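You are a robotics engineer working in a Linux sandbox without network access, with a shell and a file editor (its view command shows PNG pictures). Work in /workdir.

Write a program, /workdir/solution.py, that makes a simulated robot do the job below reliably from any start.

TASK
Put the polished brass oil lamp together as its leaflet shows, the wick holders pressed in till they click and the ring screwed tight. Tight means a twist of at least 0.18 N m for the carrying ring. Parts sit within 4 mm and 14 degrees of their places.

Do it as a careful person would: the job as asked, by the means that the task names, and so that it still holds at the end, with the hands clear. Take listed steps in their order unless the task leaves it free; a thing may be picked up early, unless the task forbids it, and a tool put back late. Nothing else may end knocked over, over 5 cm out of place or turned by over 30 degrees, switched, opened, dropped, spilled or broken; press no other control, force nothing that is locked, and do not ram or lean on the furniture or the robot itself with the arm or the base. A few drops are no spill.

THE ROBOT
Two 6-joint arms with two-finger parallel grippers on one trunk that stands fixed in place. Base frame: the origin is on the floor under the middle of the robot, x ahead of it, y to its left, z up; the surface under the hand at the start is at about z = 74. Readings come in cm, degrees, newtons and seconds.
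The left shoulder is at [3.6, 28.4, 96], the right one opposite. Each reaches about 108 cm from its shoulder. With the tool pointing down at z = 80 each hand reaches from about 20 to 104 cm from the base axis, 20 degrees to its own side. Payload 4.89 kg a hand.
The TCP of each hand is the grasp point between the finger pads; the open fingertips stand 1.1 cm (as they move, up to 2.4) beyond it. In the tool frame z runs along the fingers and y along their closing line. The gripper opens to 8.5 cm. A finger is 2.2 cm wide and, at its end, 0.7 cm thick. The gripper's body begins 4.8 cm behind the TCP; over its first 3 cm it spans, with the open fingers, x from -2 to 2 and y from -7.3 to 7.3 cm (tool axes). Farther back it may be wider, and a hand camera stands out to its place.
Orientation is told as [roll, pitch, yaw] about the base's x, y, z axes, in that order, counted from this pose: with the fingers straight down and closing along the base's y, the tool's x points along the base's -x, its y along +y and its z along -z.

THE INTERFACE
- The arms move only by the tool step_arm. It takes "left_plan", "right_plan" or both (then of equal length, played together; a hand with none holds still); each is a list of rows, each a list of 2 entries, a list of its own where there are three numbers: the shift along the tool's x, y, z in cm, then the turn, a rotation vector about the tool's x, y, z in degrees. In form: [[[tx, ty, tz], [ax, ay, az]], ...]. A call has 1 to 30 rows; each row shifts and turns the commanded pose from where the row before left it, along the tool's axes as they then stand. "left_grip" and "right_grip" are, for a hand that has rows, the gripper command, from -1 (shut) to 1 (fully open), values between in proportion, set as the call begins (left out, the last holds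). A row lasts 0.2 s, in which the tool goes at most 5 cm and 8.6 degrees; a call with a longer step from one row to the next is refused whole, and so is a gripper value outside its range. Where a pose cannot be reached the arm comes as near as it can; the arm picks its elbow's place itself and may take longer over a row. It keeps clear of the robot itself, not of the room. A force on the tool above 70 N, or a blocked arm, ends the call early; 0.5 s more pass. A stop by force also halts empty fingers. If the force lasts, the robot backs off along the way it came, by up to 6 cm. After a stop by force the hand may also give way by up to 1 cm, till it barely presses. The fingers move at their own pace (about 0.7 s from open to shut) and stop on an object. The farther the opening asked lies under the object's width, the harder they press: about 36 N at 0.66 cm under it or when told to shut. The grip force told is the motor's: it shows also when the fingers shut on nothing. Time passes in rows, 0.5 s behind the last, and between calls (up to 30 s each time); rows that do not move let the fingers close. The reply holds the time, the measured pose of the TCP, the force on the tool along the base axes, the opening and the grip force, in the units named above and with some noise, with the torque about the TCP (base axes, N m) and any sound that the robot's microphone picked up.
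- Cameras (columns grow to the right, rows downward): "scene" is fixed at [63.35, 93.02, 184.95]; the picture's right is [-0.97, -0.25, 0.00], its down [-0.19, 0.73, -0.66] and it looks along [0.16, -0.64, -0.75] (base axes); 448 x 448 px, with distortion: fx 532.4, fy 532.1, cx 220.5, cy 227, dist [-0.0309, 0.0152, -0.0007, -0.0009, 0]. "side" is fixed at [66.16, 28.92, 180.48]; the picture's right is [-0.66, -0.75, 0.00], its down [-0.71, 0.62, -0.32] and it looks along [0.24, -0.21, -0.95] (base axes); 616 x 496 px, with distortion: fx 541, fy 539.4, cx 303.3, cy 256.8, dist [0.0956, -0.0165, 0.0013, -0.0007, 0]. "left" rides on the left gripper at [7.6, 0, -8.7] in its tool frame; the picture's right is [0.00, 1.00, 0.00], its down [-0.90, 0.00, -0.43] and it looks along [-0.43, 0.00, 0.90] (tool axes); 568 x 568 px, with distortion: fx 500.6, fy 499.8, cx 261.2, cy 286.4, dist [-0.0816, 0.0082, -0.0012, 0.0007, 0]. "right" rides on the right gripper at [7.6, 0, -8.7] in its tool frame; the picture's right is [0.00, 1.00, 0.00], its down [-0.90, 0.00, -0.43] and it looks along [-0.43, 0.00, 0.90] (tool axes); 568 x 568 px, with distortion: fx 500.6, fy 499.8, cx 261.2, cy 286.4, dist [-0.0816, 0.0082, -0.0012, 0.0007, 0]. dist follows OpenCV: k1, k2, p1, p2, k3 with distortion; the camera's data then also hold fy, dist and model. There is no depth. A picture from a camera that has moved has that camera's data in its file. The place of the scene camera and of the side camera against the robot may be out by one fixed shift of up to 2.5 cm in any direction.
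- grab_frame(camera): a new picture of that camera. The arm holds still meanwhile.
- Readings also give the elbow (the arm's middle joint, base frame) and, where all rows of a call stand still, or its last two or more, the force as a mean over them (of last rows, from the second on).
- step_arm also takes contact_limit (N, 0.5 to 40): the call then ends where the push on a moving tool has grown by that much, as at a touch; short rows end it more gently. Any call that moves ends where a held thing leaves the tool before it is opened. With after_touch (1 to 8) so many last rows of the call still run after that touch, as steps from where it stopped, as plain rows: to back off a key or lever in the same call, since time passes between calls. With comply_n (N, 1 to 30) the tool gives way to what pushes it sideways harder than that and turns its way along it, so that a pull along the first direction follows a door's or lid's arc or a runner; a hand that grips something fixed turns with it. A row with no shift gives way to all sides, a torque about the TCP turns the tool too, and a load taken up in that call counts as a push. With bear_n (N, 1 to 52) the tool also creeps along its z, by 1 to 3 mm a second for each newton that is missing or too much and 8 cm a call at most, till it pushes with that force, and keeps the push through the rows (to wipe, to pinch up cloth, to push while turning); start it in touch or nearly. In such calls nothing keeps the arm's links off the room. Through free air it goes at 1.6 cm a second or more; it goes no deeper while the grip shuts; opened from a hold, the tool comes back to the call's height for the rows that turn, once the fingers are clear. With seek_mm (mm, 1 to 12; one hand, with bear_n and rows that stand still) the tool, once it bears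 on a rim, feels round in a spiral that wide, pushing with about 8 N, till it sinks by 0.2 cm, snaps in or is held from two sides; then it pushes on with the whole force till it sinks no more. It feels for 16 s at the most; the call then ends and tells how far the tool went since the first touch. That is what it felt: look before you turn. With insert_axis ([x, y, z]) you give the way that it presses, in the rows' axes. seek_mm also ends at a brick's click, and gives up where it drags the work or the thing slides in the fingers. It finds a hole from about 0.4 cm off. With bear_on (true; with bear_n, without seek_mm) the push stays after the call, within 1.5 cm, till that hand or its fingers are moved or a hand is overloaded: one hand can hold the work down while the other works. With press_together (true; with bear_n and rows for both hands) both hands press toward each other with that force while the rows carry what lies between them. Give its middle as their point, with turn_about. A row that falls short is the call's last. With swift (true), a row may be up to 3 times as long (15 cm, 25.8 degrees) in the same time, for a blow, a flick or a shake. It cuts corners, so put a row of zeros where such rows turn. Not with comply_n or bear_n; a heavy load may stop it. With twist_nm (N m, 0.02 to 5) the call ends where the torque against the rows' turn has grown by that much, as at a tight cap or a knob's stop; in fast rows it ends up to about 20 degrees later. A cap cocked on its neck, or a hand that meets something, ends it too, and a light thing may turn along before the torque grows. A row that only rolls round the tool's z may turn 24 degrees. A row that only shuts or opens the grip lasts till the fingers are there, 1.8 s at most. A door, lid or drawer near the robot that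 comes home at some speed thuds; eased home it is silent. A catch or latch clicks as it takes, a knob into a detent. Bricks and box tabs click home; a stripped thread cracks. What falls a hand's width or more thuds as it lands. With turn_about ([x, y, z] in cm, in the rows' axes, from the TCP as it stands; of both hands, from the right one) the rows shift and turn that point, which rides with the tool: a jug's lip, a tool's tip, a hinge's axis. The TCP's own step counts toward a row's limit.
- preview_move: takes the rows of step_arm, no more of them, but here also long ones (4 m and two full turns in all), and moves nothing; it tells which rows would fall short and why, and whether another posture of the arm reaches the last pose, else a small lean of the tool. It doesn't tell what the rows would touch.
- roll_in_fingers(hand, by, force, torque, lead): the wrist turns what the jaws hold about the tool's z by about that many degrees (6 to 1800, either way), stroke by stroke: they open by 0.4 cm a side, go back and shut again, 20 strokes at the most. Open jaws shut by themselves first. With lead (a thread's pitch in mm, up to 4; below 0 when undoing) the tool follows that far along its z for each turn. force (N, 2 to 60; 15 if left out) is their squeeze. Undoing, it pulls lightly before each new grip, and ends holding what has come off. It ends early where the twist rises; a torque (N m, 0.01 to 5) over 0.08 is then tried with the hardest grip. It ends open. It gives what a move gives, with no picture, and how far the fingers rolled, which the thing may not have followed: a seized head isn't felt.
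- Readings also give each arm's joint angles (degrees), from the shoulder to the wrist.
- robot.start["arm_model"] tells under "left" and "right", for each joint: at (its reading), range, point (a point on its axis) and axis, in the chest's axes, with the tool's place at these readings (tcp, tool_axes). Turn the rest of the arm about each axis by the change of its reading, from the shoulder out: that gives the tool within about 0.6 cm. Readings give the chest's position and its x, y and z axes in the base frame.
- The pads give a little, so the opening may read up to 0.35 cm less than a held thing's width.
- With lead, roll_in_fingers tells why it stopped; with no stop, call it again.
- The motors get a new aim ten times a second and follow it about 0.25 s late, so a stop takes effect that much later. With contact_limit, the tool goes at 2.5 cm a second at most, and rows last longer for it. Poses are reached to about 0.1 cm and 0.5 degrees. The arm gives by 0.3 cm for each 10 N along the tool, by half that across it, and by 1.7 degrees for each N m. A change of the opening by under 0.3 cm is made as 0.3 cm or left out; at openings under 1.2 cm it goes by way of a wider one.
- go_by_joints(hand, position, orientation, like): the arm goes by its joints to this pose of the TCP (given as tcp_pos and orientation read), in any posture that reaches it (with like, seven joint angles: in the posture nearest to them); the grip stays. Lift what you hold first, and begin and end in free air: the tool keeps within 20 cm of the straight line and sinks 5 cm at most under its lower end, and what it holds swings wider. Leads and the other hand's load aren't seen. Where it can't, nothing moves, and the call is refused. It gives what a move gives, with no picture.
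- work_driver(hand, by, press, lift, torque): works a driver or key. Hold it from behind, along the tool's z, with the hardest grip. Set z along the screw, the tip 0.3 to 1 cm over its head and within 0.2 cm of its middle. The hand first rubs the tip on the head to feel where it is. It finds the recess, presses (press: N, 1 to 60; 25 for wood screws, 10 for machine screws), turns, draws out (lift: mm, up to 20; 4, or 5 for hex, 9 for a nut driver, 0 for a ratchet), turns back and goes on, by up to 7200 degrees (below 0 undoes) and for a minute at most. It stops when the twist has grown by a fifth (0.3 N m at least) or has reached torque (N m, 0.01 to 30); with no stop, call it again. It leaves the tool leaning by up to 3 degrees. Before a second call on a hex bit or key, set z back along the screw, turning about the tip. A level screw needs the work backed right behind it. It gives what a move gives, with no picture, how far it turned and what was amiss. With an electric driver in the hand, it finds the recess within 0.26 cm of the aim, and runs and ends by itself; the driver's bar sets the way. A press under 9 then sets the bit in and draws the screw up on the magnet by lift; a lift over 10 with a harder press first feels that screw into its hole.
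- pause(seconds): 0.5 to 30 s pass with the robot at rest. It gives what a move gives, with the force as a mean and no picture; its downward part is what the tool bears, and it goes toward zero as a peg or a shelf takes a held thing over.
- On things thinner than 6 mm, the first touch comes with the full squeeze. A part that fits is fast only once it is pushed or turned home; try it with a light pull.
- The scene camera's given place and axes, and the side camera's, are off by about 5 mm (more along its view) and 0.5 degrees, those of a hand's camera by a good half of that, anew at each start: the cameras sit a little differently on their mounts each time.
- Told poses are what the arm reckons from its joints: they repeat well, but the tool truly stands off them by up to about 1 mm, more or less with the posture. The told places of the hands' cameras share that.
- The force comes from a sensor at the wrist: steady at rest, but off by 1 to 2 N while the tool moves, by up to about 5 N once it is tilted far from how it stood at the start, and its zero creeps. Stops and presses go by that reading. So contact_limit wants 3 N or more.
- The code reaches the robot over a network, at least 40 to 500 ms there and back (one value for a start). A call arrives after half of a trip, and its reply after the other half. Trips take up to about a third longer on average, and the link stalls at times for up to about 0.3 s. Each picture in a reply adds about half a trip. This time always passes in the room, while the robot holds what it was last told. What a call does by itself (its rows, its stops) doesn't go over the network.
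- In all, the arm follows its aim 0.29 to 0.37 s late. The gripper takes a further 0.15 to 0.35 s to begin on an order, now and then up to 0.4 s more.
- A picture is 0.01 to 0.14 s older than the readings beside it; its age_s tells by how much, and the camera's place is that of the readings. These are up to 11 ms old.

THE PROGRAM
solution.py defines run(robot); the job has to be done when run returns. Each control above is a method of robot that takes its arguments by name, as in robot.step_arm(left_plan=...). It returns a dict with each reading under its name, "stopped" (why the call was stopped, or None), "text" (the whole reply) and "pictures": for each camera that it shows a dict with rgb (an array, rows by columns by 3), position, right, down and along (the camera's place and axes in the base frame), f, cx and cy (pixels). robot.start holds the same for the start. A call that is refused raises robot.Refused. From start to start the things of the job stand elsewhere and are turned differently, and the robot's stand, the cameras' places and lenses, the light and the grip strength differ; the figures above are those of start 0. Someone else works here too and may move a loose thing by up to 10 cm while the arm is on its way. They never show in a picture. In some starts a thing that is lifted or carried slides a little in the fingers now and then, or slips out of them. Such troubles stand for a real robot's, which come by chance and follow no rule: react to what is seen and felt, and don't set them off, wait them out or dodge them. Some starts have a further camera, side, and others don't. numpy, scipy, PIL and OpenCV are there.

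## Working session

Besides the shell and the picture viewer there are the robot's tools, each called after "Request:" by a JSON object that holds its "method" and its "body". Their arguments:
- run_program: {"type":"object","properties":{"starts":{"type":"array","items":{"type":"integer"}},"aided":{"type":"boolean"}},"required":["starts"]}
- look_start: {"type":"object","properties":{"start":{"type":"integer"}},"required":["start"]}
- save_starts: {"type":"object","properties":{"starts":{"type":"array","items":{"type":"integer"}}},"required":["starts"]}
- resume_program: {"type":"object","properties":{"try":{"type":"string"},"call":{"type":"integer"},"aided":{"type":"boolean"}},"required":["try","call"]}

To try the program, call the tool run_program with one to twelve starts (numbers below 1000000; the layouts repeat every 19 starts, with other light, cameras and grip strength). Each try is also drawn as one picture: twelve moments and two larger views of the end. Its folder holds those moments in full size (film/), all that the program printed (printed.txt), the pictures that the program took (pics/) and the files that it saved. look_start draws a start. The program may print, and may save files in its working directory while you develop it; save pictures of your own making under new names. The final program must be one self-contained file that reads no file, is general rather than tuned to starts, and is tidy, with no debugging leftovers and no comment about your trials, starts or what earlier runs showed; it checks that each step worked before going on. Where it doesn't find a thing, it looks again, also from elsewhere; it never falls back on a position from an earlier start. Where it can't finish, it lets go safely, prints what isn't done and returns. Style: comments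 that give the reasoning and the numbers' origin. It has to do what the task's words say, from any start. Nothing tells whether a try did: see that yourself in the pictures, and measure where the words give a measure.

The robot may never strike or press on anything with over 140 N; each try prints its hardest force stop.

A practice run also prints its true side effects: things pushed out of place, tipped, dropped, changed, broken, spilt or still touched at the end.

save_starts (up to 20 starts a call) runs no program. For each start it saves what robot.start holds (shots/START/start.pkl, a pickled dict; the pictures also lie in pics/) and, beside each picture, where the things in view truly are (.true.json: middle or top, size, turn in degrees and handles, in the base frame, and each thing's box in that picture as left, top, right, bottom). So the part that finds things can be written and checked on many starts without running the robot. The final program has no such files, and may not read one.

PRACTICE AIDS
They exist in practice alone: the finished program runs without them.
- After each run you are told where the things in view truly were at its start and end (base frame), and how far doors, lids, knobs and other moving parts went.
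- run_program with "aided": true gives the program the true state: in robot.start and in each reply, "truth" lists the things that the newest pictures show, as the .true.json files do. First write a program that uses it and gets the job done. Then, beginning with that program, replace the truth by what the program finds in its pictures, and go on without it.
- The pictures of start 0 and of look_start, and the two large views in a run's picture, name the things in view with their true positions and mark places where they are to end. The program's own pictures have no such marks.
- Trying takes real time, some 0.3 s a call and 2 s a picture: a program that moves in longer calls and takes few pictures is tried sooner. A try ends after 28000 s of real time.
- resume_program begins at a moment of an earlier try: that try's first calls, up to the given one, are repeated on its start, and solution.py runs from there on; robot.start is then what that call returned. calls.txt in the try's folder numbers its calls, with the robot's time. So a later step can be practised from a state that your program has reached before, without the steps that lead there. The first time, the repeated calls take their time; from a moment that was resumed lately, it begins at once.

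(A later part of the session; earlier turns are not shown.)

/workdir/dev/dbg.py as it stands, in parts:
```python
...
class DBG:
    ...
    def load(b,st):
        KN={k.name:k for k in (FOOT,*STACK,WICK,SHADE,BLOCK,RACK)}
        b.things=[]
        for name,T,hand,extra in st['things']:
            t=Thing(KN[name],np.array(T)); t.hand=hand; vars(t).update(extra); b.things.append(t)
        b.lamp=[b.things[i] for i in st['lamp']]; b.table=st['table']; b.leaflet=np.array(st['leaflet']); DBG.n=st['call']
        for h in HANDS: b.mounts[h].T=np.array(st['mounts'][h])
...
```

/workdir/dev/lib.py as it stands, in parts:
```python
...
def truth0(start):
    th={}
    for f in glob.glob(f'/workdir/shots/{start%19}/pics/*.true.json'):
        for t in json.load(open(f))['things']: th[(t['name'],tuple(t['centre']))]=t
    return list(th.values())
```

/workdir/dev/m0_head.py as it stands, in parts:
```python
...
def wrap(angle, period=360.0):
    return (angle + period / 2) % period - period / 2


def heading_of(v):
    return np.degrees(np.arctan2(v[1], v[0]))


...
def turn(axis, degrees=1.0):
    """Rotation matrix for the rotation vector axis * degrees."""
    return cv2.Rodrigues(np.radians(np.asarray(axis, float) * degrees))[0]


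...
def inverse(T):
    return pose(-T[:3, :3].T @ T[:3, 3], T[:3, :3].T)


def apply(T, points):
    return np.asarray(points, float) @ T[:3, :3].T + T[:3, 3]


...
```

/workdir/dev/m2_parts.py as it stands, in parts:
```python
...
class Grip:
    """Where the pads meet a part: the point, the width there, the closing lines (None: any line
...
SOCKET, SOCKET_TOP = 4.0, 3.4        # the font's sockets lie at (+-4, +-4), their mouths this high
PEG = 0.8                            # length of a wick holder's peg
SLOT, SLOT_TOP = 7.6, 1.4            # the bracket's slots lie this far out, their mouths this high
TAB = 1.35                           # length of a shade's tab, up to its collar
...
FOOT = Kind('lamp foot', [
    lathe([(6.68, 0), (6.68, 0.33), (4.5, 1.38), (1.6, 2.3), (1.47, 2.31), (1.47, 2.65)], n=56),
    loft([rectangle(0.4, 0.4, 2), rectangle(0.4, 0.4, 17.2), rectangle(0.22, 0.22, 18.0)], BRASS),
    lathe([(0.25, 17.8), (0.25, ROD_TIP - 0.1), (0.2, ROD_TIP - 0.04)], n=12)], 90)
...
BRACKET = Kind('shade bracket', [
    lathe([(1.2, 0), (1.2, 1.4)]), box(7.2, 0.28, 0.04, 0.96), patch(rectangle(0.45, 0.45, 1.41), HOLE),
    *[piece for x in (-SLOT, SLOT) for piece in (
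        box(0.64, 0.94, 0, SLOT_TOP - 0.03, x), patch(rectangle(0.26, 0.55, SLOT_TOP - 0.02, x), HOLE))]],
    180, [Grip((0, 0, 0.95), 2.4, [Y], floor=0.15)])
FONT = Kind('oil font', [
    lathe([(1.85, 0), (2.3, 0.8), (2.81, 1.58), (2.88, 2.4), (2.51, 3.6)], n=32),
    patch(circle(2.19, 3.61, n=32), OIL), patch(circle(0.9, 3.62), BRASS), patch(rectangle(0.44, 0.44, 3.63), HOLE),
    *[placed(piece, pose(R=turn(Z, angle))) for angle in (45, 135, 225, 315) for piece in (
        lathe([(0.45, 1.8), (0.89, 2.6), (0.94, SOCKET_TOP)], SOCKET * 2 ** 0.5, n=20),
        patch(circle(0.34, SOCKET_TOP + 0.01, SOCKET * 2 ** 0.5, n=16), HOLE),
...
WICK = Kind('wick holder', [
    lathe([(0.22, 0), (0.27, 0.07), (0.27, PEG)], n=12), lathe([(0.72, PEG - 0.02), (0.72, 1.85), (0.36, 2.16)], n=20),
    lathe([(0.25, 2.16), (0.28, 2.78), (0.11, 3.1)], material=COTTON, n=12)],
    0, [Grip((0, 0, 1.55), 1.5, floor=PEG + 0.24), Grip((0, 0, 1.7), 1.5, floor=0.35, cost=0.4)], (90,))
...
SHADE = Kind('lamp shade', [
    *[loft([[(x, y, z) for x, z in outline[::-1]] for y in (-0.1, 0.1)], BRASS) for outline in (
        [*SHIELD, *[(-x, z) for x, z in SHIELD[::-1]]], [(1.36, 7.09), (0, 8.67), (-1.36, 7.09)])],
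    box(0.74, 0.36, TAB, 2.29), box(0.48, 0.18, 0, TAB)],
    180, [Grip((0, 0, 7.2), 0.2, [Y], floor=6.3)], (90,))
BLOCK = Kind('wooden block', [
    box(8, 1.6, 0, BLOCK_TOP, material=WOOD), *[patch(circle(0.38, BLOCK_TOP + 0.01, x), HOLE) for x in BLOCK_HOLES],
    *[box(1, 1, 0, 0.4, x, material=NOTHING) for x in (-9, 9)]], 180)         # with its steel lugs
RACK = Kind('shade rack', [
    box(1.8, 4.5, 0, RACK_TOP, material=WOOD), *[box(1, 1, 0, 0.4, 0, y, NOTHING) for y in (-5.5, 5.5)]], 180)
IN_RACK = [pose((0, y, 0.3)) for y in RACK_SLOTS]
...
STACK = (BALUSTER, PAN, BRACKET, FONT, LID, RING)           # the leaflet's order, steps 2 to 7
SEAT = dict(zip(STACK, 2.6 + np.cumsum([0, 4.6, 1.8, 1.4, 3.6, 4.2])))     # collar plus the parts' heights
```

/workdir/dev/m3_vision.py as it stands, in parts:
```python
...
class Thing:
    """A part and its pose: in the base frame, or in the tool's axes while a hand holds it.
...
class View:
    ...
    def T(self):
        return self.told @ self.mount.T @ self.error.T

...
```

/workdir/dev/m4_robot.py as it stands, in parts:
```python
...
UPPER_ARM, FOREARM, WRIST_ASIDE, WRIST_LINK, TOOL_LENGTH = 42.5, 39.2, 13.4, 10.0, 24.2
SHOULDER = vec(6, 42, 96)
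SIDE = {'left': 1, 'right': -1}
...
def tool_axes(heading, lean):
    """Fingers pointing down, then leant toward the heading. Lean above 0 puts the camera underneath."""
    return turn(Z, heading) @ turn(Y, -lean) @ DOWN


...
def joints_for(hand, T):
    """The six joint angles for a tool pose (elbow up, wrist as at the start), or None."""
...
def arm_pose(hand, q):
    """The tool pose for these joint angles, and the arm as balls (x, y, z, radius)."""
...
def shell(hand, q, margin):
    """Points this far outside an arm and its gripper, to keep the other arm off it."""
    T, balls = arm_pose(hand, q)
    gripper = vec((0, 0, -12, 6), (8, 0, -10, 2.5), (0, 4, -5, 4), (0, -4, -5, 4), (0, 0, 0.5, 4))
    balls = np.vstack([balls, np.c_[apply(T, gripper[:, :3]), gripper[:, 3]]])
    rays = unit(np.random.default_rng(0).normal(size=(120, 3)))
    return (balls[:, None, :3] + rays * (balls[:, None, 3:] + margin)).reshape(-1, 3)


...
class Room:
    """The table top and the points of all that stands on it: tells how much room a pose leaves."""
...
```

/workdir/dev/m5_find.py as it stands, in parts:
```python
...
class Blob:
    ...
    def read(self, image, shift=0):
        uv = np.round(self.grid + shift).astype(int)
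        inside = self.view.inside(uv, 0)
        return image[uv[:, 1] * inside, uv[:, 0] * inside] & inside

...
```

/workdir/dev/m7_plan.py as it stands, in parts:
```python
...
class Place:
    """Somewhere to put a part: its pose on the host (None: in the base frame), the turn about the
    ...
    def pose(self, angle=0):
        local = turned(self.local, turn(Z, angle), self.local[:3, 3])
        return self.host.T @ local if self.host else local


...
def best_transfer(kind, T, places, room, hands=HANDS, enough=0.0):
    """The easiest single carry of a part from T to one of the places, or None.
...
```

```bash
cd /workdir; cat runs/010_start1/printed.txt; echo ------; cut -c1-330 runs/010_start1/log.txt | tail -90; ls runs/010_start1 runs/010_start1/pics | head -60
```

```text
wick holder right h43 l24 h23 l24 1.0937062411996694 [66.57 15.4  74.76] 8.307489244
  seen wick holder [-0.05 -0.01  0.  ] 1.0 74
  down None [-0.    0.04  0.  ]
  width 1.49 1.5 [-1.14  0.    1.72]
  held [0.01 0.08 0.03] [-0.05  0.    0.  ] (0.6, 60)
  lined [0.13 0.03 0.02] [-0.74  1.75  0.06] [array([ 0.1,  0.5, -0.6,  0.1, -0.8,  0. ])] [array([ 0.65, 79.  ])]
  settled [-0.01  0.04  0.01]
  lower stopped in row 8 (right hand): the force on the tool changed by as much as was asked; the commanded pose now lies on the row's line, as far along as the tool got [0.01 0.04 0.06] [-1.1 -0.4  1.7]
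== state stood at call 157
wick holder left h23 l-60 h-30 l30 2.0267611776379906 [ 68.   -13.08  74.74] 2.0883592120000003
  seen wick holder [-0.02  0.16  0.  ] 0.97 87
  down None [ 0.03 -0.    0.02]
  width 1.49 1.5 [-1.78 -1.28  4.09]
  held [0.05 0.   0.06] [ 0.4 -0.1 -0. ] (0.7282608695652174, 92)
  lined [ 0.1   0.06 -0.05] [0.3  0.71 0.03] [array([ 0. , -0.2,  0. ,  0.1, -0.3,  0. ]), array([-0.3,  1. , -0.6, -0.1, -0.1, -0.1]), array([ 0.5,  0.4, -1.7,  0. ,  0. ,  0.2])] [array([ 0.72, 92.  ]), array([  0.74, 233.  ]), array([ 0.97, 39.  ]), array([  0.85, 221.  ])]
  settled [-0.02 -0.02  0.04]
touch True [-0.04  0.01  0.21] [ 0.3  0.8 -0.7]
== state stood at call 178
wick holder left h-30 l0 h-13 l0 1.323557776427681 [76.91  8.8  87.03] 6.020409635
  seen wick holder [-0.01 -0.02  0.  ] 0.94 67
  down None [0.02 0.04 0.04]
  width 1.49 1.5 [ 0.24 -0.28  0.86]
  held [ 0.05 -0.   -0.01] [-1.02 -0.01 -0.  ] (0.675, 80)
  lined [-0.01  0.03 -0.03] [-0.33 -1.32 -0.31] [array([-0.2, -0.4,  0.4,  0.1,  0.5,  0. ]), array([ 0.2,  0.8,  0.1, -0.2,  0.1,  0.3]), array([ 0.1,  0.1,  0.4,  0.6, -0.5, -0.2]), array([ 0. , -0.4,  0. ,  0. ,  0. , -0. ])] [array([ 0.87, 47.  ]), array([ 0.88, 72.  ]), array([ 1., 12.]), array([  0.8, 174. ])]
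  settled [-0.03  0.03  0.03]
== state lined at call 194
touch True [-0.06  0.05  0.04] [ 0.2 -0.1  2.2]
press None [-0.06  0.06  0.01] [-0.3  0.9  4.2] 
press None [-0.03  0.06 -0.01] [-2.2  2.1  6.8] 
press None [-0.01  0.08 -0.04] [-1.   1.   8.3] 
press None [ 0.02  0.1  -0.07] [-0.9  2.2  9.8] 
press None [ 0.    0.08 -0.09] [-0.7  3.5 13.3] 
press None [-0.04  0.17 -0.17] [-3.3  5.2 14.1] 
press None [-0.03  0.18 -0.18] [-3.2  5.6 15.9] 
press None [-0.02  0.2  -0.19] [-3.7  5.8 19.4] 
press None [-0.01  0.21 -0.2 ] [-4.   6.1 21.2] 
press None [ 0.    0.22 -0.21] [-4.7  6.  24.9] 
press None [ 0.    0.22 -0.22] [-4.2  7.4 26.9] 
press None [ 0.03  0.22 -0.22] [-5.2  7.  29.8] 
press None [ 0.05  0.18 -0.59] [-1.4  6.  24.6] 
press None [ 0.05  0.19 -0.6 ] [-2.3  6.3 28.8] 
eased [ 0.04  0.17 -0.58] [ 0.8  4.4 13.9]
== state wick at call 214
wick holder right h115 l20 h-60 l-70 2.441167336673724 [ 68.07 -25.03  74.67] 2.9759023669999998
  seen wick holder [-0.03 -0.08  0.  ] 0.97 76
  down None [-0.03 -0.    0.02]
  width 1.49 1.5 [0.55 0.72 1.3 ]
  held [-0.02  0.04  0.01] [-1.17  0.06 -0.01] (0.6477272727272727, 88)
Traceback (most recent call last):
  File "solution.py", line 1416, in run
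    b.line_up(t,plan,1.3)
    ~~~~~~~~~^^^^^^^^^^^^
  File "solution.py", line 1316, in line_up
    side = place.host and self.watch(place.pose()[:3, 3] + place.depth * Z, hand, height)
                          ~~~~~~~~~~^^^^^^^^^^^^^^^^^^^^^^^^^^^^^^^^^^^^^^^^^^^^^^^^^^^^^
  File "solution.py", line 1227, in watch
    arms.go(hand, poses, opening=FULL_OPEN)
    ~~~~~~~^^^^^^^^^^^^^^^^^^^^^^^^^^^^^^^^
  File "solution.py", line 928, in go
    raise Trouble(f'the {hand} hand fell short of its goal')
<run_path>.Trouble: the left hand fell short of its goal
------
170 378.9 step right 13 {'right_grip': 1.0} [63.39, -29.86, 83.44] h75 l49 F [-0.1, 1.6, 1.6] [-0.33, -0.01, -0.1] 8.47 0.1  
171 picture right
172 picture left
#   lined [ 0.1   0.06 -0.05] [0.3  0.71 0.03] [array([ 0. , -0.2,  0. ,  0.1, -0.3,  0. ]), array([-0.3,  1. , -0.6, -0.1, -0.1, -0.1]), array([ 0.5,  0.4, -1.7,  0. ,  0. ,  0.2])] [array([ 0.72, 92.  ]), array([  0.74, 233.  ]), array([ 0.97, 39.  ]), array([  0.85, 221.  ])]
173 381.0 step left 4 {} [66.62, -12.27, 79.12] h-30 l29 F [-0.3, 1.3, -1.4] [-0.19, -0.11, -0.09] 1.49 49.0  
#   settled [-0.02 -0.02  0.04]
174 385.5 step left 17 {'contact_limit': 4} [66.6, -12.24, 77.99] h-30 l29 F [0.3, 0.8, -0.7] [-0.14, -0.11, -0.08] 1.49 49.0 stopped in row 17 (left hand): the force on the tool changed by as much as was asked; the commanded pose now l 
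# touch True [-0.04  0.01  0.21] [ 0.3  0.8 -0.7]
175 picture left
176 picture right
177 387.4 step left 1 {'left_grip': -0.13} [66.59, -12.24, 77.99] h-30 l29 F [0.24, 0.85, -1.46] [-0.14, -0.08, -0.07] 3.77 0.1  
178 388.6 step left 2 {} [66.61, -12.27, 80.99] h-30 l29 F [0.2, 1.1, -2.2] [-0.18, -0.1, -0.11] 3.77 0.1  
# == state stood at call 178
# wick holder left h-30 l0 h-13 l0 1.323557776427681 [76.91  8.8  87.03] 6.020409635
179 397.2 step left 8 {'left_grip': -0.13} [68.06, -13.0, 83.19] h-30 l0 F [0.3, -0.1, 1.5] [0.02, 0.05, 0.01] 3.77 0.1  
180 picture left
#   seen wick holder [-0.01 -0.02  0.  ] 0.94 67
181 400.0 step left 4 {'contact_limit': 6} [68.08, -12.99, 78.96] h-30 l-0 F [0.5, -0.6, 0.6] [0.1, 0.08, 0.03] 3.77 0.0  
182 401.6 step left 4 {'contact_limit': 5} [68.09, -13.01, 78.23] h-30 l-0 F [0.5, -0.4, 0.8] [0.06, 0.07, 0.03] 3.77 0.0  
#   down None [0.02 0.04 0.04]
183 403.2 step left 1 {'left_grip': -1.0} [68.09, -13.01, 78.23] h-30 l-0 F [0.23, -0.36, 0.83] [0.07, 0.0, 0.03] 1.49 48.3  
184 404.3 step left 1 {} [68.09, -13.01, 78.23] h-30 l-0 F [0.24, -0.28, 0.86] [0.02, 0.02, 0.03] 1.49 48.8  
#   width 1.49 1.5 [ 0.24 -0.28  0.86]
185 406.1 step left 5 {} [68.08, -13.03, 83.23] h-30 l-0 F [0.1, -0.9, -0.4] [0.12, 0.03, 0.01] 1.49 48.8  
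186 picture left
#   held [ 0.05 -0.   -0.01] [-1.02 -0.01 -0.  ] (0.675, 80)
187 409.9 step left 13 {} [77.02, 8.75, 92.77] h-13 l-1 F [-0.3, -0.6, 0.6] [0.08, -0.04, 0.03] 1.49 48.3  
188 411.1 step left 2 {} [76.94, 8.79, 91.9] h-12 l-1 F [0.3, -0.5, 0.5] [0.07, 0.06, 0.01] 1.49 49.1  
189 414.0 step right 10 {'right_grip': 1.0} [68.19, -6.26, 95.68] h60 l49 F [-0.6, 1.5, 2.0] [-0.36, -0.01, -0.16] 8.47 0.1  
190 picture right
191 picture left
#   lined [-0.01  0.03 -0.03] [-0.33 -1.32 -0.31] [array([-0.2, -0.4,  0.4,  0.1,  0.5,  0. ]), array([ 0.2,  0.8,  0.1, -0.2,  0.1,  0.3]), array([ 0.1,  0.1,  0.4,  0.6, -0.5, -0.2]), array([ 0. , -0.4,  0. ,  0. ,  0. , -0. ])] [array([ 0.87, 47.  ]), array([ 0.88, 72.  ]), array([ 1., 12.]), array([  0.8, 174. ])]
192 417.1 step left 4 {} [76.87, 8.73, 91.87] h-13 l0 F [0.2, -0.6, 0.3] [0.08, 0.05, 0.02] 1.49 48.4  
193 418.8 step left 4 {} [77.0, 8.76, 91.83] h-13 l0 F [0.4, 0.0, 0.8] [-0.01, 0.06, 0.03] 1.49 48.7  
194 420.6 step left 5 {} [76.9, 8.8, 91.9] h-13 l0 F [-0.1, -0.2, 0.5] [0.02, 0.0, 0.0] 1.49 49.2  
#   settled [-0.03  0.03  0.03]
# == state lined at call 194
195 425.3 step left 21 {'contact_limit': 4} [76.87, 8.82, 90.61] h-13 l0 F [0.2, -0.1, 2.2] [0.07, 0.07, 0.02] 1.49 48.8 stopped in row 20 (left hand): the force on the tool changed by as much as was asked; the commanded pose now l 
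# touch True [-0.06  0.05  0.04] [ 0.2 -0.1  2.2]
196 426.4 step left 1 {} [76.87, 8.83, 90.58] h-13 l0 F [-0.3, 0.9, 4.2] [0.0, 0.11, 0.02] 1.49 48.8  
# press None [-0.06  0.06  0.01] [-0.3  0.9  4.2] 
197 427.4 step left 1 {} [76.9, 8.83, 90.56] h-13 l0 F [-2.2, 2.1, 6.8] [0.09, 0.13, 0.03] 1.49 49.1  
# press None [-0.03  0.06 -0.01] [-2.2  2.1  6.8] 
198 428.4 step left 1 {} [76.92, 8.85, 90.53] h-13 l0 F [-1.0, 1.0, 8.3] [0.1, 0.1, 0.02] 1.49 48.5  
# press None [-0.01  0.08 -0.04] [-1.   1.   8.3] 
199 429.4 step left 1 {} [76.95, 8.87, 90.5] h-13 l0 F [-0.9, 2.2, 9.8] [0.1, 0.11, 0.03] 1.49 48.4  
# press None [ 0.02  0.1  -0.07] [-0.9  2.2  9.8] 
200 430.6 step left 1 {} [76.93, 8.85, 90.48] h-13 l0 F [-0.7, 3.5, 13.3] [0.1, 0.12, 0.02] 1.49 49.3  
# press None [ 0.    0.08 -0.09] [-0.7  3.5 13.3] 
201 431.6 step left 1 {} [76.89, 8.94, 90.4] h-13 l0 F [-3.3, 5.2, 14.1] [0.07, 0.1, 0.02] 1.49 48.8  ['heard: snap']
# press None [-0.04  0.17 -0.17] [-3.3  5.2 14.1] 
202 432.7 step left 1 {} [76.9, 8.95, 90.39] h-13 l0 F [-3.2, 5.6, 15.9] [0.02, 0.15, -0.01] 1.49 48.6  
# press None [-0.03  0.18 -0.18] [-3.2  5.6 15.9] 
203 433.7 step left 1 {} [76.91, 8.97, 90.38] h-13 l0 F [-3.7, 5.8, 19.4] [0.05, 0.18, -0.05] 1.49 49.2  
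# press None [-0.02  0.2  -0.19] [-3.7  5.8 19.4] 
204 434.7 step left 1 {} [76.92, 8.98, 90.37] h-13 l0 F [-4.0, 6.1, 21.2] [0.07, 0.17, -0.08] 1.49 48.6  
# press None [-0.01  0.21 -0.2 ] [-4.   6.1 21.2] 
205 435.8 step left 1 {} [76.93, 8.99, 90.36] h-13 l0 F [-4.7, 6.0, 24.9] [0.16, 0.2, -0.1] 1.49 48.6  
# press None [ 0.    0.22 -0.21] [-4.7  6.  24.9] 
206 436.8 step left 1 {} [76.93, 8.99, 90.35] h-13 l0 F [-4.2, 7.4, 26.9] [0.18, 0.18, -0.06] 1.49 48.4  
# press None [ 0.    0.22 -0.22] [-4.2  7.4 26.9] 
207 437.8 step left 1 {} [76.96, 8.99, 90.35] h-13 l0 F [-5.2, 7.0, 29.8] [0.16, 0.2, -0.03] 1.49 49.1  
# press None [ 0.03  0.22 -0.22] [-5.2  7.  29.8] 
208 438.9 step left 1 {} [76.98, 8.95, 89.98] h-13 l1 F [-1.4, 6.0, 24.6] [0.1, 0.16, -0.01] 1.49 48.4  
# press None [ 0.05  0.18 -0.59] [-1.4  6.  24.6] 
209 439.9 step left 1 {} [76.98, 8.96, 89.97] h-13 l1 F [-2.3, 6.3, 28.8] [0.07, 0.19, -0.01] 1.49 48.7  
# press None [ 0.05  0.19 -0.6 ] [-2.3  6.3 28.8] 
210 picture right
211 441.1 step left 1 {} [76.97, 8.94, 89.99] h-13 l1 F [0.8, 4.4, 13.9] [0.04, 0.08, 0.05] 1.49 48.8  
# eased [ 0.04  0.17 -0.58] [ 0.8  4.4 13.9]
212 443.4 step left 1 {'left_grip': -0.13} [76.98, 8.93, 90.02] h-13 l0 F [0.81, -0.57, 0.64] [0.11, 0.12, 0.0] 3.77 0.0  
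213 444.6 step left 2 {} [76.87, 8.79, 92.32] h-13 l0 F [0.4, -0.3, -0.3] [0.04, 0.08, 0.0] 3.77 0.0  
214 picture left
# == state wick at call 214
# wick holder right h115 l20 h-60 l-70 2.441167336673724 [ 68.07 -25.03  74.67] 2.9759023669999998
215 450.7 step right 10 {'right_grip': -0.13} [74.05, -7.69, 81.92] h115 l20 F [0.0, 0.4, 0.6] [-0.08, -0.02, -0.05] 3.77 0.0  
216 picture right
#   seen wick holder [-0.03 -0.08  0.  ] 0.97 76
217 453.5 step right 4 {'contact_limit': 6} [73.98, -7.78, 77.57] h115 l20 F [-0.4, 0.3, 0.8] [-0.06, -0.07, -0.06] 3.77 0.0  
218 455.1 step right 4 {'contact_limit': 5} [73.98, -7.77, 76.85] h116 l20 F [0.5, 0.8, 1.4] [-0.15, 0.03, -0.01] 3.77 0.0  
#   down None [-0.03 -0.    0.02]
219 456.6 step right 1 {'right_grip': -1.0} [73.98, -7.77, 76.84] h116 l20 F [0.52, 0.71, 1.32] [-0.15, 0.05, 0.0] 1.49 48.4  
220 457.6 step right 1 {} [73.98, -7.78, 76.84] h116 l20 F [0.55, 0.72, 1.3] [-0.11, 0.05, -0.01] 1.49 48.6  
#   width 1.49 1.5 [0.55 0.72 1.3 ]
221 459.4 step right 5 {} [74.01, -7.74, 81.83] h116 l20 F [0.6, 0.5, 0.4] [-0.07, 0.06, -0.05] 1.49 48.7  
222 picture right
#   held [-0.02  0.04  0.01] [-1.17  0.06 -0.01] (0.6477272727272727, 88)
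223 466.6 step right 30 {} [69.01, -26.73, 79.26] h-60 l-68 F [3.8, 4.0, -0.5] [-0.1, 0.17, 0.6] 1.49 48.6  
224 468.0 step right 3 {} [69.07, -26.82, 78.24] h-60 l-69 F [4.2, 3.9, -0.7] [-0.06, 0.22, 0.64] 1.49 49.1  
225 471.6 step left 19 {'left_grip': 1.0} [58.17, -20.47, 93.91] h-2 l40 F [1.4, 0.3, -2.4] [0.04, -0.02, -0.05] 8.52 0.0  ['left hand out of reach, approached as far as the arm can: row 13 (row 13: the arm would meet the other arm; short by 2.1 cm and 3.0 degrees)']
runs/010_start1:
calls.txt
film
film.png
log.txt
looks.pkl
pics
printed.txt
solution.py
state_157.pkl
state_178.pkl
state_194.pkl
state_214.pkl

runs/010_start1/pics:
176_right.json
176_right.png
183_right.json
183_right.png
188_right.json
188_right.png
198_left.json
198_left.png
204_left.json
204_left.png
209_right.json
209_right.png
210_left.json
210_left.png
213_left.json
213_left.png
214_right.json
214_right.png
219_left.json
219_left.png
225_left.json
225_left.png
229_right.json
229_right.png
230_left.json
230_left.png
250_right.json
250_right.png
255_left.json
255_left.png
257_right.json
257_right.png
263_right.json
263_right.png
```

```bash
cd /workdir; cat dev/lib.py dev/t_plan.py dev/mont.py; cat start0/pics/000_scene.json | head -50; ls shots | head -30; python3 -c "
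import json
d=json.load(open('shots/1/pics/000_scene.true.json')) if __import__('os').path.exists('shots/1/pics/000_scene.true.json') else None
print(d)"
```

```text
import pickle,glob,sys,json,time as _time
for f in sorted(glob.glob('/workdir/dev/m[0-9]_*.py')): exec(compile(open(f).read(),f,'exec'))
np.set_printoptions(precision=2,suppress=True,linewidth=200)
def mkview(p,hand,mount=None,opening=8.5,tools=None,openings=None):
    u, _, vt = np.linalg.svd(np.c_[p['right'], p['down'], p['along']])
    if tools is None:
        tools={h:pose((0,0,300)) for h in HANDS}; tools[hand]=pose(p['position'],u@vt)@inverse(CAMERA)
    v=View(p,hand,mount or Thing(),tools,openings or {h:opening for h in HANDS}); v.rgb=p['rgb']; return v
def draw(v,things,sc=3,pad=15,which=None,crop=True):
    im=cv2.resize(v.rgb[:,:,::-1].astype(np.uint8),None,fx=sc,fy=sc,interpolation=cv2.INTER_CUBIC); al=[]
    for t in (which or things):
        st=v.stage(t,things)
        if not st: continue
        own,*_=st.outline(0,2.5 if sc>1.5 else 4)
        if not len(own): continue
        uv=(v.project(apply(st.bodies[0][1],own))+.5)*sc-.5; al.append(uv)
        for p in uv: cv2.circle(im,(int(p[0]*4),int(p[1]*4)),4 if sc>1.5 else 2,(255,0,255),-1,shift=2)
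    if crop and al:
        al=np.vstack(al); lo=np.maximum(al.min(0)-pad,0).astype(int); hi=(al.max(0)+pad).astype(int); im=im[lo[1]:hi[1],lo[0]:hi[0]]
    return np.ascontiguousarray(im[::-1,::-1])
def sheet(ims,out,W=1800):
    rows=[[]]
    for i in ims:
        if sum(j.shape[1] for j in rows[-1])+i.shape[1]>W: rows.append([])
        rows[-1].append(i)
    rows=[np.hstack([cv2.copyMakeBorder(i,0,max(j.shape[0] for j in r)-i.shape[0],0,0,0) for i in r]) for r in rows if r]
    W=max(r.shape[1] for r in rows)
    cv2.imwrite(f'/workdir/tmp/{out}.png',np.vstack([cv2.copyMakeBorder(r,0,0,0,W-r.shape[1],0) for r in rows]))
def pics(run):
    """pictures of a run as (number, camera, picture dict)"""
    out=[]
    for f in sorted(glob.glob(f'/workdir/runs/{run}/pics/*.png'),key=lambda f:int(f.split('/')[-1].split('_')[0])):
        n,cam=f.split('/')[-1][:-4].split('_')
        if cam in HANDS:
            p=json.load(open(f[:-4]+'.json')); p['rgb']=cv2.imread(f)[:,:,::-1]; out.append((int(n),cam,p))
    return out
def truth0(start):
    th={}
    for f in glob.glob(f'/workdir/shots/{start%19}/pics/*.true.json'):
        for t in json.load(open(f))['things']: th[(t['name'],tuple(t['centre']))]=t
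    return list(th.values())
exec(open('/workdir/dev/lib.py').read())
KN={k.name:k for k in (FOOT,*STACK,WICK,SHADE,BLOCK,RACK)}
def world(s):
    things=[]
    for t in truth0(s):
        k=KN.get(t['name'])
        if not k or k is SHADE: continue
        yaw=t['yaw']+(90 if k is WICK else 0)
        things.append(Thing(k,pose((*t['centre'][:2],74),turn(Z,yaw))@k.rests[0]))
    foot=[t for t in things if t.kind is FOOT][0]; p=foot.T[:3,3]
    things+=[Thing(BLOCK,pose(p+(-13,-24,0),turn(Z,90))),Thing(RACK,pose(p+(4,-37,0)))]
    things+=[Thing(SHADE,things[-1].T@T) for T in IN_RACK]
    if s<12:
        th,mt=pickle.load(open(f'/workdir/tmp/det{s}.pkl','rb'))
        try: L=np.load(f'/workdir/tmp/leaf{s}.npy')
        except: L=find_leaflet([mkview(p,c,Thing(None,mt[c])) for n,c,p in pics(f'007_start{s}')[2:]],74); np.save(f'/workdir/tmp/leaf{s}.npy',L)
    else: L=np.zeros((0,3))
    return things,L
def desc(T):
    h=heading_of(T[:3,1])-90; z=turn(Z,-h)@T[:3,2]
    return f'h{wrap(h):.0f} l{np.degrees(np.arctan2(z[0],-z[2])):.0f}'
if __name__=='__main__':
  for s in map(int,sys.argv[1:]):
    things,L=world(s); of=lambda k:[t for t in things if t.kind is k]
    foot,block,rack=of(FOOT)[0],of(BLOCK)[0],of(RACK)[0]; out=[]; t0=_time.time()
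    def do(t,goals,stands):
        o=t.kind.name[-6:]+':'
        for _ in range(4):
            room=Room(74,np.vstack([L]+[apply(x.T,x.kind.mesh.skin) for x in things if x is not t]))
            st=stands(room)
            try: tr=next_transfer(t,goals,st,room)
            except Trouble as e: o+=' FAIL'; t.T=goals[0].pose(); tr=None; break
            a=t.T@inverse(tr.held); t.T=tr.place.pose(tr.angle); b=t.T@inverse(tr.held)
            o+=f' {tr.hand[0].upper()}[{desc(a)}>{desc(b)} c{tr.cost:.1f}]'
            if tr.place in goals: break
        out.append(o); return tr.place if tr else goals[0]
    for k in STACK:
        t=of(k)[0]
        do(t,[Place(foot,pose((0,0,SEAT[k])),k.spin if k is not RING else 0,ROD_TIP-SEAT[k],75 if k is not RING else 1)],
           lambda room:[Place(None,pose(p),0) for p in free_spots(room,k.mesh.radius,t.middle)])
    goals=[Place(of(FONT)[0],pose((x*SOCKET,y*SOCKET,SOCKET_TOP-PEG)),0,PEG,21) for x in(-1,1) for y in (-1,1)]
    for t in of(WICK):
        goals.remove(do(t,goals,lambda room:[Place(block,pose((x,0,BLOCK_TOP-PEG)),0,PEG,short=0.7) for x in BLOCK_HOLES]))
    goals=[Place(of(BRACKET)[0],pose((x,0,SLOT_TOP-TAB),turn(Z,90)),180,TAB) for x in (-SLOT,SLOT)]
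    for t in of(SHADE): goals.remove(do(t,goals,lambda room:[]))
    print(s,foot.T[:2,3],f'{_time.time()-t0:.0f}s',' | '.join(out),flush=True)
import sys,pickle,cv2,numpy as np,glob
# usage: mont.py rundir out cols scale name[:x0,y0,x1,y1] ...
d,out,cols,sc=sys.argv[1],sys.argv[2],int(sys.argv[3]),float(sys.argv[4])
d=glob.glob(f'/workdir/runs/{d}*')[0]
ims=[]
for n in sys.argv[5:]:
    n,*c=n.split(':')
    if n[0].isdigit() and '_' in n: im=cv2.imread(f'{d}/pics/{n}.png')
    else: im=pickle.load(open(f'{d}/v_{n}.pkl','rb'))['pic']['rgb'][:,:,::-1]
    if c:
        x0,y0,x1,y1=map(int,c[0].split(',')); im=im[y0:y1,x0:x1]
    im=cv2.resize(np.ascontiguousarray(im[::-1,::-1]),None,fx=sc,fy=sc,interpolation=cv2.INTER_CUBIC)
    cv2.putText(im,n,(4,16),0,.55,(255,255,255),1); ims.append(im)
H=max(i.shape[0] for i in ims);W=max(i.shape[1] for i in ims)
ims=[cv2.copyMakeBorder(i,0,H-i.shape[0],0,W-i.shape[1],0) for i in ims]
while len(ims)%cols: ims.append(ims[0]*0)
cv2.imwrite(f'/workdir/tmp/{out}.png',np.vstack([np.hstack(ims[i:i+cols]) for i in range(0,len(ims),cols)]))
{"position": [63.35, 93.02, 184.95], "right": [-0.9688, -0.2477, 0.0], "down": [-0.1868, 0.7308, -0.6565], "along": [0.1626, -0.6361, -0.7543], "f": 532.4, "cx": 220.5, "cy": 227.0, "fy": 532.1, "dist": [-0.0309, 0.0152, -0.0007, -0.0009, 0], "model": "radial", "age_s": 0.054}0
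1
10
11
12
13
14
15
16
17
18
2
3
4
5
6
7
8
9
{'time_s': 0.0, 'things': [{'name': 'baluster', 'centre': [73.5, 24.7, 76.3], 'size': [3.5, 3.5, 4.6], 'yaw': -8.0, 'tilt': 0, 'foot_top_z': [74.0, 78.6], 'box': [255, 276, 270, 296]}, {'name': 'drip pan', 'centre': [89.0, 21.4, 74.9], 'size': [12.4, 12.4, 1.8], 'yaw': 1.0, 'tilt': 0, 'foot_top_z': [74.0, 75.8], 'box': [172, 294, 228, 347]}, {'name': 'shade bracket', 'centre': [85.4, 36.3, 74.7], 'size': [16.5, 2.5, 1.4], 'yaw': -161.0, 'tilt': 0, 'foot_top_z': [74.0, 75.4], 'box': [233, 326, 279, 399]}, {'name': 'oil font', 'centre': [65.3, -0.4, 75.8], 'size': [9.9, 9.9, 3.6], 'yaw': 92.0, 'tilt': 0, 'foot_top_z': [74.0, 77.6], 'box': [195, 177, 246, 220]}, {'name': 'font lid', 'centre': [65.0, 23.9, 76.1], 'size': [4.9, 4.9, 4.2], 'yaw': -167.0, 'tilt': 0, 'foot_top_z': [74.0, 78.2], 'box': [275, 254, 295, 276]}, {'name': 'lamp shade', 'centre': [85.0, -29.2, 78.6], 'size': [0.8, 5.0, 8.7], 'yaw': -90.0, 'tilt': 0, 'foot_top_z': [74.3, 83.0], 'box': [85, 154, 105, 175]}, {'name': 'lamp shade', 'centre': [85.0, -34.8, 78.6], 'size': [0.8, 5.0, 8.7], 'yaw': -90.0, 'tilt': 0, 'foot_top_z': [74.3, 83.0], 'box': [75, 141, 94, 161]}, {'name': 'wick holder', 'centre': [80.1, -5.0, 74.7], 'size': [1.5, 1.5, 3.1], 'yaw': 43.0, 'tilt': 90, 'foot_top_z': [74.0, 75.5], 'box': [161, 216, 168, 227]}, {'name': 'wick holder', 'centre': [62.0, -22.2, 74.7], 'size': [1.5, 1.5, 3.1], 'yaw': 87.0, 'tilt': 90, 'foot_top_z': [74.0, 75.5], 'box': [178, 145, 185, 153]}, {'name': 'wick holder', 'centre': [73.7, -7.0, 74.7], 'size': [1.5, 1.5, 3.1], 'yaw': -65.0, 'tilt': 90, 'foot_top_z': [74.0, 75.5], 'box': [175, 200, 185, 207]}, {'name': 'wick holder', 'centre': [92.2, -19.5, 74.7], 'size': [1.5, 1.5, 3.1], 'yaw': 153.0, 'tilt': 90, 'foot_top_z':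 [74.0, 75.5], 'box': [89, 208, 101, 214]}, {'name': 'carrying ring', 'centre': [82.5, -11.8, 74.9], 'size': [4.2, 2.6, 5.4], 'yaw': -108.0, 'tilt': 103, 'foot_top_z': [72.9, 76.9], 'box': [131, 203, 152, 216]}, {'name': 'lamp foot', 'centre': [81.0, 5.0, 83.5], 'size': [13.4, 13.4, 19.0], 'yaw': -90.0, 'tilt': 0, 'foot_top_z': [74.0, 93.0], 'box': [158, 207, 212, 275]}]}
```

```bash
cd /workdir/dev
cat > /tmp/a.py <<'E'
exec(open('/workdir/dev/lib.py').read())
L=pose((58.17,-20.47,93.91),tool_axes(-2,40)); R=pose((69.07,-26.82,78.24),tool_axes(-60,-69))
ql,qr=joints_for('left',L),joints_for('right',R); print(ql,qr)
bl,br=arm_pose('left',ql)[1],arm_pose('right',qr)[1]
print(bl[[0,8,9,12,13,16,17,20]]); print(br[[0,8,9,12,13,16,17,20]])
st=pickle.load(open('/workdir/shots/1/start.pkl','rb'))
print(st.keys()); 
for j in st['arm_model']['right']['joints'] if 'joints' in st['arm_model']['right'] else st['arm_model']['right'].items(): print(j)
print(st['text'])
E
python3 /tmp/a.py; tail -3 ../runs/010_start1/calls.txt | cut -c1-400
```

```text
[ 48.67  41.93  79.01 150.88 117.87  39.07] [-13.74  58.65  66.3   63.99  47.58  20.53]
[[ 24.23  20.21 127.62   5.5 ]
 [ 46.44  -5.03 107.46   5.5 ]
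 [ 47.19  -4.37 107.46   4.6 ]
 [ 36.9  -13.42 107.46   4.6 ]
 [ 35.18 -11.47 105.96   4.6 ]
 [ 42.62 -19.93 112.45   4.6 ]
 [ 40.7  -19.86 114.75   4.4 ]
 [ 47.76 -20.11 106.32   4.4 ]]
[[ 41.42 -49.94 118.11   5.5 ]
 [ 72.63 -57.57  95.66   5.5 ]
 [ 72.4  -58.54  95.66   4.6 ]
 [ 75.65 -45.23  95.66   4.6 ]
 [ 74.24 -44.89  98.28   4.6 ]
 [ 80.37 -46.39  86.91   4.6 ]
 [ 81.77 -48.81  87.99   4.4 ]
 [ 76.63 -39.92  84.05   4.4 ]]
dict_keys(['stopped', 'text', 'time', 'left_tcp_pos', 'left_orientation', 'left_force', 'left_moment', 'left_opening', 'left_grasp_force', 'left_joint angles', 'left_elbow', 'right_tcp_pos', 'right_orientation', 'right_force', 'right_moment', 'right_opening', 'right_grasp_force', 'right_joint angles', 'right_elbow', 'chest position', 'chest axes', 'pictures', 'arm_model'])
('at', [-2.67, 16.75, 0.0, 86.7, 103.43, 90.02, -2.63])
('range', [[-170.0, 170.0], [-95.0, 112.0], [0.0, 0.0], [2.0, 164.0], [-66.0, 273.0], [-170.0, 170.0], [-175.0, 175.0]])
('point', [[6.0, -42.0, 0.0], [6.64, -28.22, 0.0], [6.64, -28.22, 0.0], [18.27, -41.87, 40.7], [56.35, -43.64, 31.58], [56.94, -30.96, 31.58], [66.93, -31.43, 21.58]])
('axis', [[0.0, 0.0, 1.0], [0.0465, 0.9989, 0.0], [0.0, 0.0, 0.0], [0.0465, 0.9989, 0.0], [-0.0465, -0.9989, 0.0], [-0.9989, 0.0465, 0.0003], [-0.0003, -0.0004, -1.0]])
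('slides', [False, False, False, False, False, False, False])
('tcp', [66.93, -31.43, 7.38])
('tool_axes', [[-1.0, 0.0007, 0.0003], [0.0007, 1.0, -0.0004], [-0.0003, -0.0004, -1.0]])
time: 0.0
left_tcp_pos: [65.6, 18.69, 101.3]
left_orientation: [0.1, 0.0, 0.0]
left_force: [0.0, 0.0, 0.0]
left_moment: [0.0, 0.0, 0.0]
left_opening: 8.52
left_grasp_force: 0.0
left_joint angles: [9.3, 20.3, 0.0, 85.0, 105.3, 90.1, 9.3]
left_elbow: [20.51, 38.9, 135.91]
right_tcp_pos: [66.92, -31.46, 103.38]
right_orientation: [0.0, 0.0, -0.1]
right_force: [0.0, 0.0, 0.0]
right_moment: [0.0, 0.0, 0.0]
right_opening: 8.52
right_grasp_force: 0.1
right_joint angles: [-2.7, 16.7, 0.0, 86.7, 103.4, 90.0, -2.6]
right_elbow: [18.2, -41.89, 136.71]
chest position: [-0.02, 0.0, 95.99]
chest axes: [[1.0, -0.0004, 0.0], [0.0004, 1.0, 0.0], [0.0, 0.0, 1.0]]
223 466.6 s step_arm
224 468.0 s step_arm
225 471.6 s step_arm
```

View /workdir/runs/010_start1/film.png

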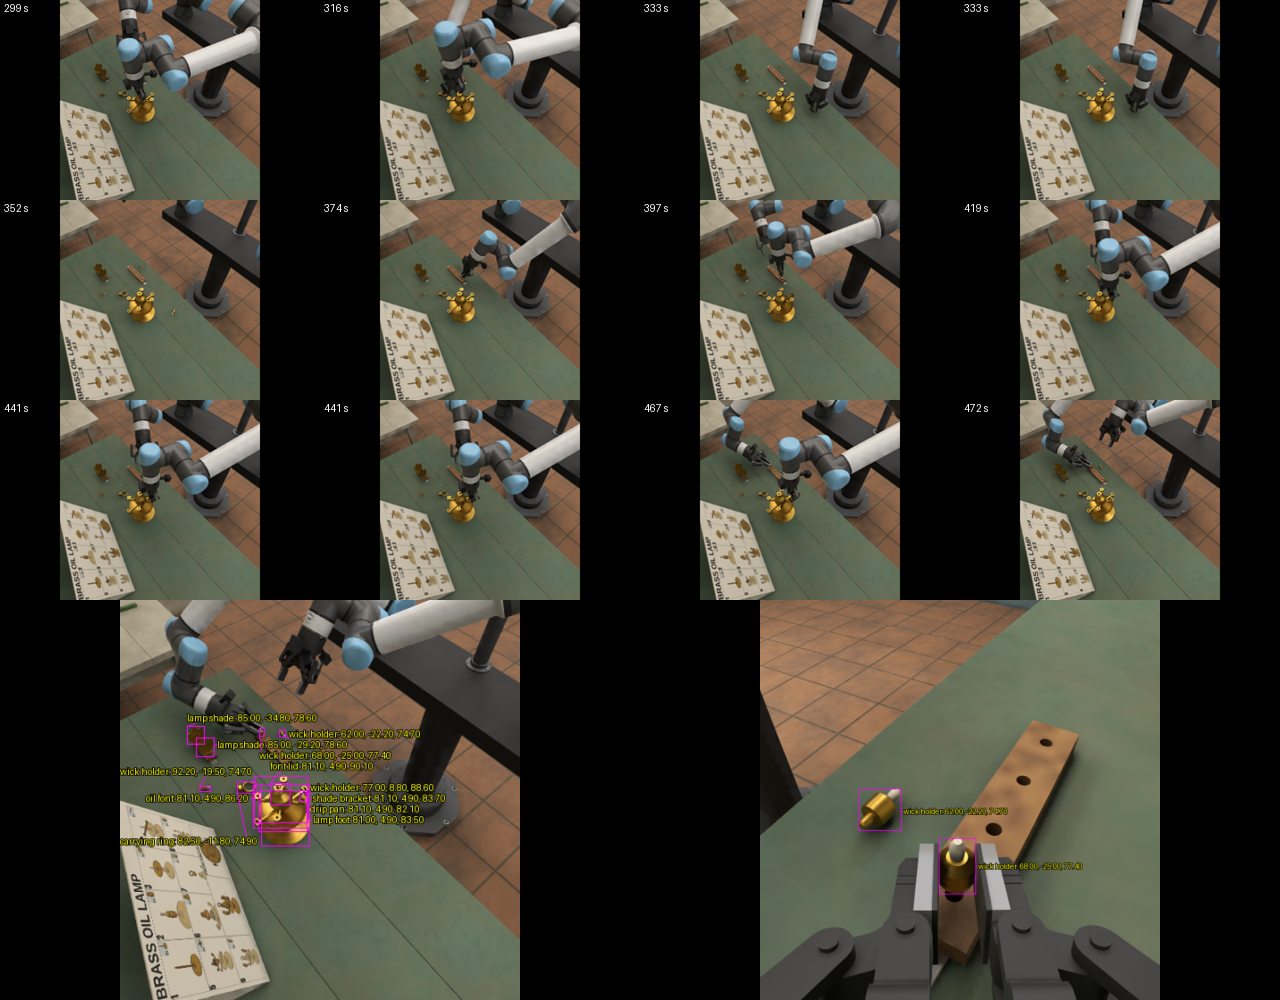

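```bash
cd /workdir/dev; python3 - <<'E'
import re
s=open('m4_robot.py').read()
s=s.replace('''    balls = np.vstack([balls, np.c_[apply(T, gripper[:, :3]), gripper[:, 3]]])
    rays''','''    upper = np.linspace(SHOULDER * (1, SIDE[hand], 1), balls[0, :3], 8) - SIDE[hand] * WRIST_ASIDE * turn(
        Z, -SIDE[hand] * q[0])[:, 1]
    balls = np.vstack([balls, np.c_[apply(T, gripper[:, :3]), gripper[:, 3]], np.c_[upper, np.full(8, 7.5)]])
    rays''')
open('m4_robot.py','w').write(s)
s=open('m2_parts.py').read()
s=s.replace("180, [Grip((0, 0, 7.2), 0.2, [Y], floor=6.3)], (90,))","180, [Grip((0, 0, 6.2), 4.96, [X], floor=3.0)], (90,))")
open('m2_parts.py','w').write(s)
E
cat > t_plan.py <<'E'
exec(open('/workdir/dev/lib.py').read())
KN={k.name:k for k in (FOOT,*STACK,WICK,SHADE,BLOCK,RACK)}
def world(s):
    things=[]
    for t in truth0(s):
        k=KN.get(t['name'])
        if not k or k is SHADE: continue
        yaw=t['yaw']+(90 if k is WICK else 0)
        if k is FOOT: yaw=90+wrap(yaw,90)
        things.append(Thing(k,pose((*t['centre'][:2],74),turn(Z,yaw))@k.rests[0]))
    foot=[t for t in things if t.kind is FOOT][0]; p=foot.T[:3,3]
    things+=[Thing(BLOCK,pose(p+(-13,-24,0),turn(Z,90))),Thing(RACK,pose(p+(4,-37,0)))]
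    things+=[Thing(SHADE,things[-1].T@T) for T in IN_RACK]
    try: L=np.load(f'/workdir/tmp/leaf{s}.npy')
    except: L=np.zeros((0,3))
    return things,L
def desc(T):
    h=heading_of(T[:3,1])-90; z=turn(Z,-h)@T[:3,2]
    return f'h{wrap(h):.0f} l{np.degrees(np.arctan2(z[0],-z[2])):.0f}'
if __name__=='__main__':
  for s in map(int,sys.argv[1:]):
    things,L=world(s); of=lambda k:[t for t in things if t.kind is k]
    foot,block,rack=of(FOOT)[0],of(BLOCK)[0],of(RACK)[0]; out=[]; t0=_time.time()
    room=lambda t:Room(74,np.vstack([L]+[apply(x.T,x.kind.mesh.skin) for x in things if x is not t]))
    for k in STACK: of(k)[0].T=foot.T@pose((0,0,SEAT[k]))
    font=of(FONT)[0]
    goals=[Place(font,pose((x*SOCKET,y*SOCKET,SOCKET_TOP-PEG)),0,PEG,95) for x in(-1,1) for y in (-1,1)]
    goals.sort(key=lambda g:-g.pose()[0,3]+.01*g.pose()[1,3])
    loose=of(WICK); print('start',s,foot.T[:2,3])
    for g in goals:
        res=[(best_transfer(WICK,t.T,[g],room(t),enough=.3),t) for t in loose]
        print('  ',(g.pose()-foot.T)[:2,3].round(),[f'{tr.hand[0].upper()} {desc(t.T@inverse(tr.held))}>{desc(g.pose(tr.angle)@inverse(tr.held))} c{tr.cost:.1f}' if tr else None for tr,t in res])
        t=min(res,key=lambda r:r[0].cost if r[0] else 99)[1]; loose.remove(t); t.T=g.pose()
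    goals=[Place(of(BRACKET)[0],pose((x,0,SLOT_TOP-TAB),turn(Z,90)),180,TAB) for x in (-SLOT,SLOT)]
    for t,g in zip(of(SHADE),goals):
        tr=best_transfer(SHADE,t.T,[g],room(t)); print('   shade',tr and f'{tr.hand[0].upper()} {desc(t.T@inverse(tr.held))}>{desc(g.pose(tr.angle)@inverse(tr.held))} c{tr.cost:.1f}'); t.T=g.pose()
    print('  ',f'{_time.time()-t0:.0f}s',flush=True)
E
(python3 t_plan.py 0 1 2 3 > /tmp/p1.txt &  python3 t_plan.py 4 5 6 7 > /tmp/p2.txt; wait); cat /tmp/p1.txt /tmp/p2.txt
```

```text
start 0 [86.  5.]
   [ 4. -4.] [None, None, None, None]
   [4. 4.] [None, None, None]
   [-4. -4.] [None, None]
   [-4.  4.] [None]
   shade R h-90 l8>h90 l8 c1.0
   shade None
   5s
start 1 [81.  5.]
   [ 4. -4.] [None, None, None, None]
   [4. 4.] [None, None, None]
   [-4. -4.] [None, None]
   [-4.  4.] [None]
   shade R h-90 l0>h90 l0 c0.9
   shade R h-90 l16>h90 l16 c1.6
   7s
start 2 [81. 15.]
   [ 4. -4.] [None, None, None, 'R h90 l-12>h75 l78 c4.0']
   [4. 4.] [None, None, None]
   [-4. -4.] [None, None]
   [-4.  4.] ['L h-174 l8>h60 l-82 c4.9']
   shade R h90 l8>h90 l8 c1.0
   shade None
   4s
start 3 [81. 10.]
   [ 4. -4.] [None, None, None, None]
   [4. 4.] [None, None, None]
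   [-4. -4.] [None, None]
   [-4.  4.] ['L h-89 l12>h60 l-78 c3.2']
   shade R h-90 l0>h90 l0 c0.9
   shade None
   8s
start 4 [81. 15.]
   [ 4. -4.] ['R h-120 l-12>h75 l78 c4.4', 'R h-14 l-12>h75 l78 c3.9', 'R h119 l12>h-105 l-78 c4.9', 'R h22 l12>h-105 l-78 c4.5']
   [4. 4.] [None, None, None]
   [-4. -4.] ['R h119 l12>h165 l-78 c5.3', 'R h22 l12>h165 l-78 c4.9']
   [-4.  4.] ['R h119 l12>h165 l-78 c4.4']
   shade R h90 l8>h90 l8 c1.0
   shade None
   5s
start 5 [81. 10.]
   [ 4. -4.] [None, None, None, None]
   [4. 4.] [None, None, None]
   [-4. -4.] [None, None]
   [-4.  4.] [None]
   shade R h-90 l0>h90 l0 c0.9
   shade None
   5s
start 6 [81.  5.]
   [ 4. -4.] [None, None, None, None]
   [4. 4.] [None, None, None]
   [-4. -4.] [None, None]
   [-4.  4.] [None]
   shade R h-90 l0>h90 l0 c0.9
   shade R h-90 l16>h90 l16 c1.6
   5s
start 7 [81. 10.]
   [ 4. -4.] [None, None, None, None]
   [4. 4.] [None, None, None]
   [-4. -4.] [None, None]
   [-4.  4.] [None]
   shade R h-90 l0>h90 l0 c0.9
   shade None
   6s
```

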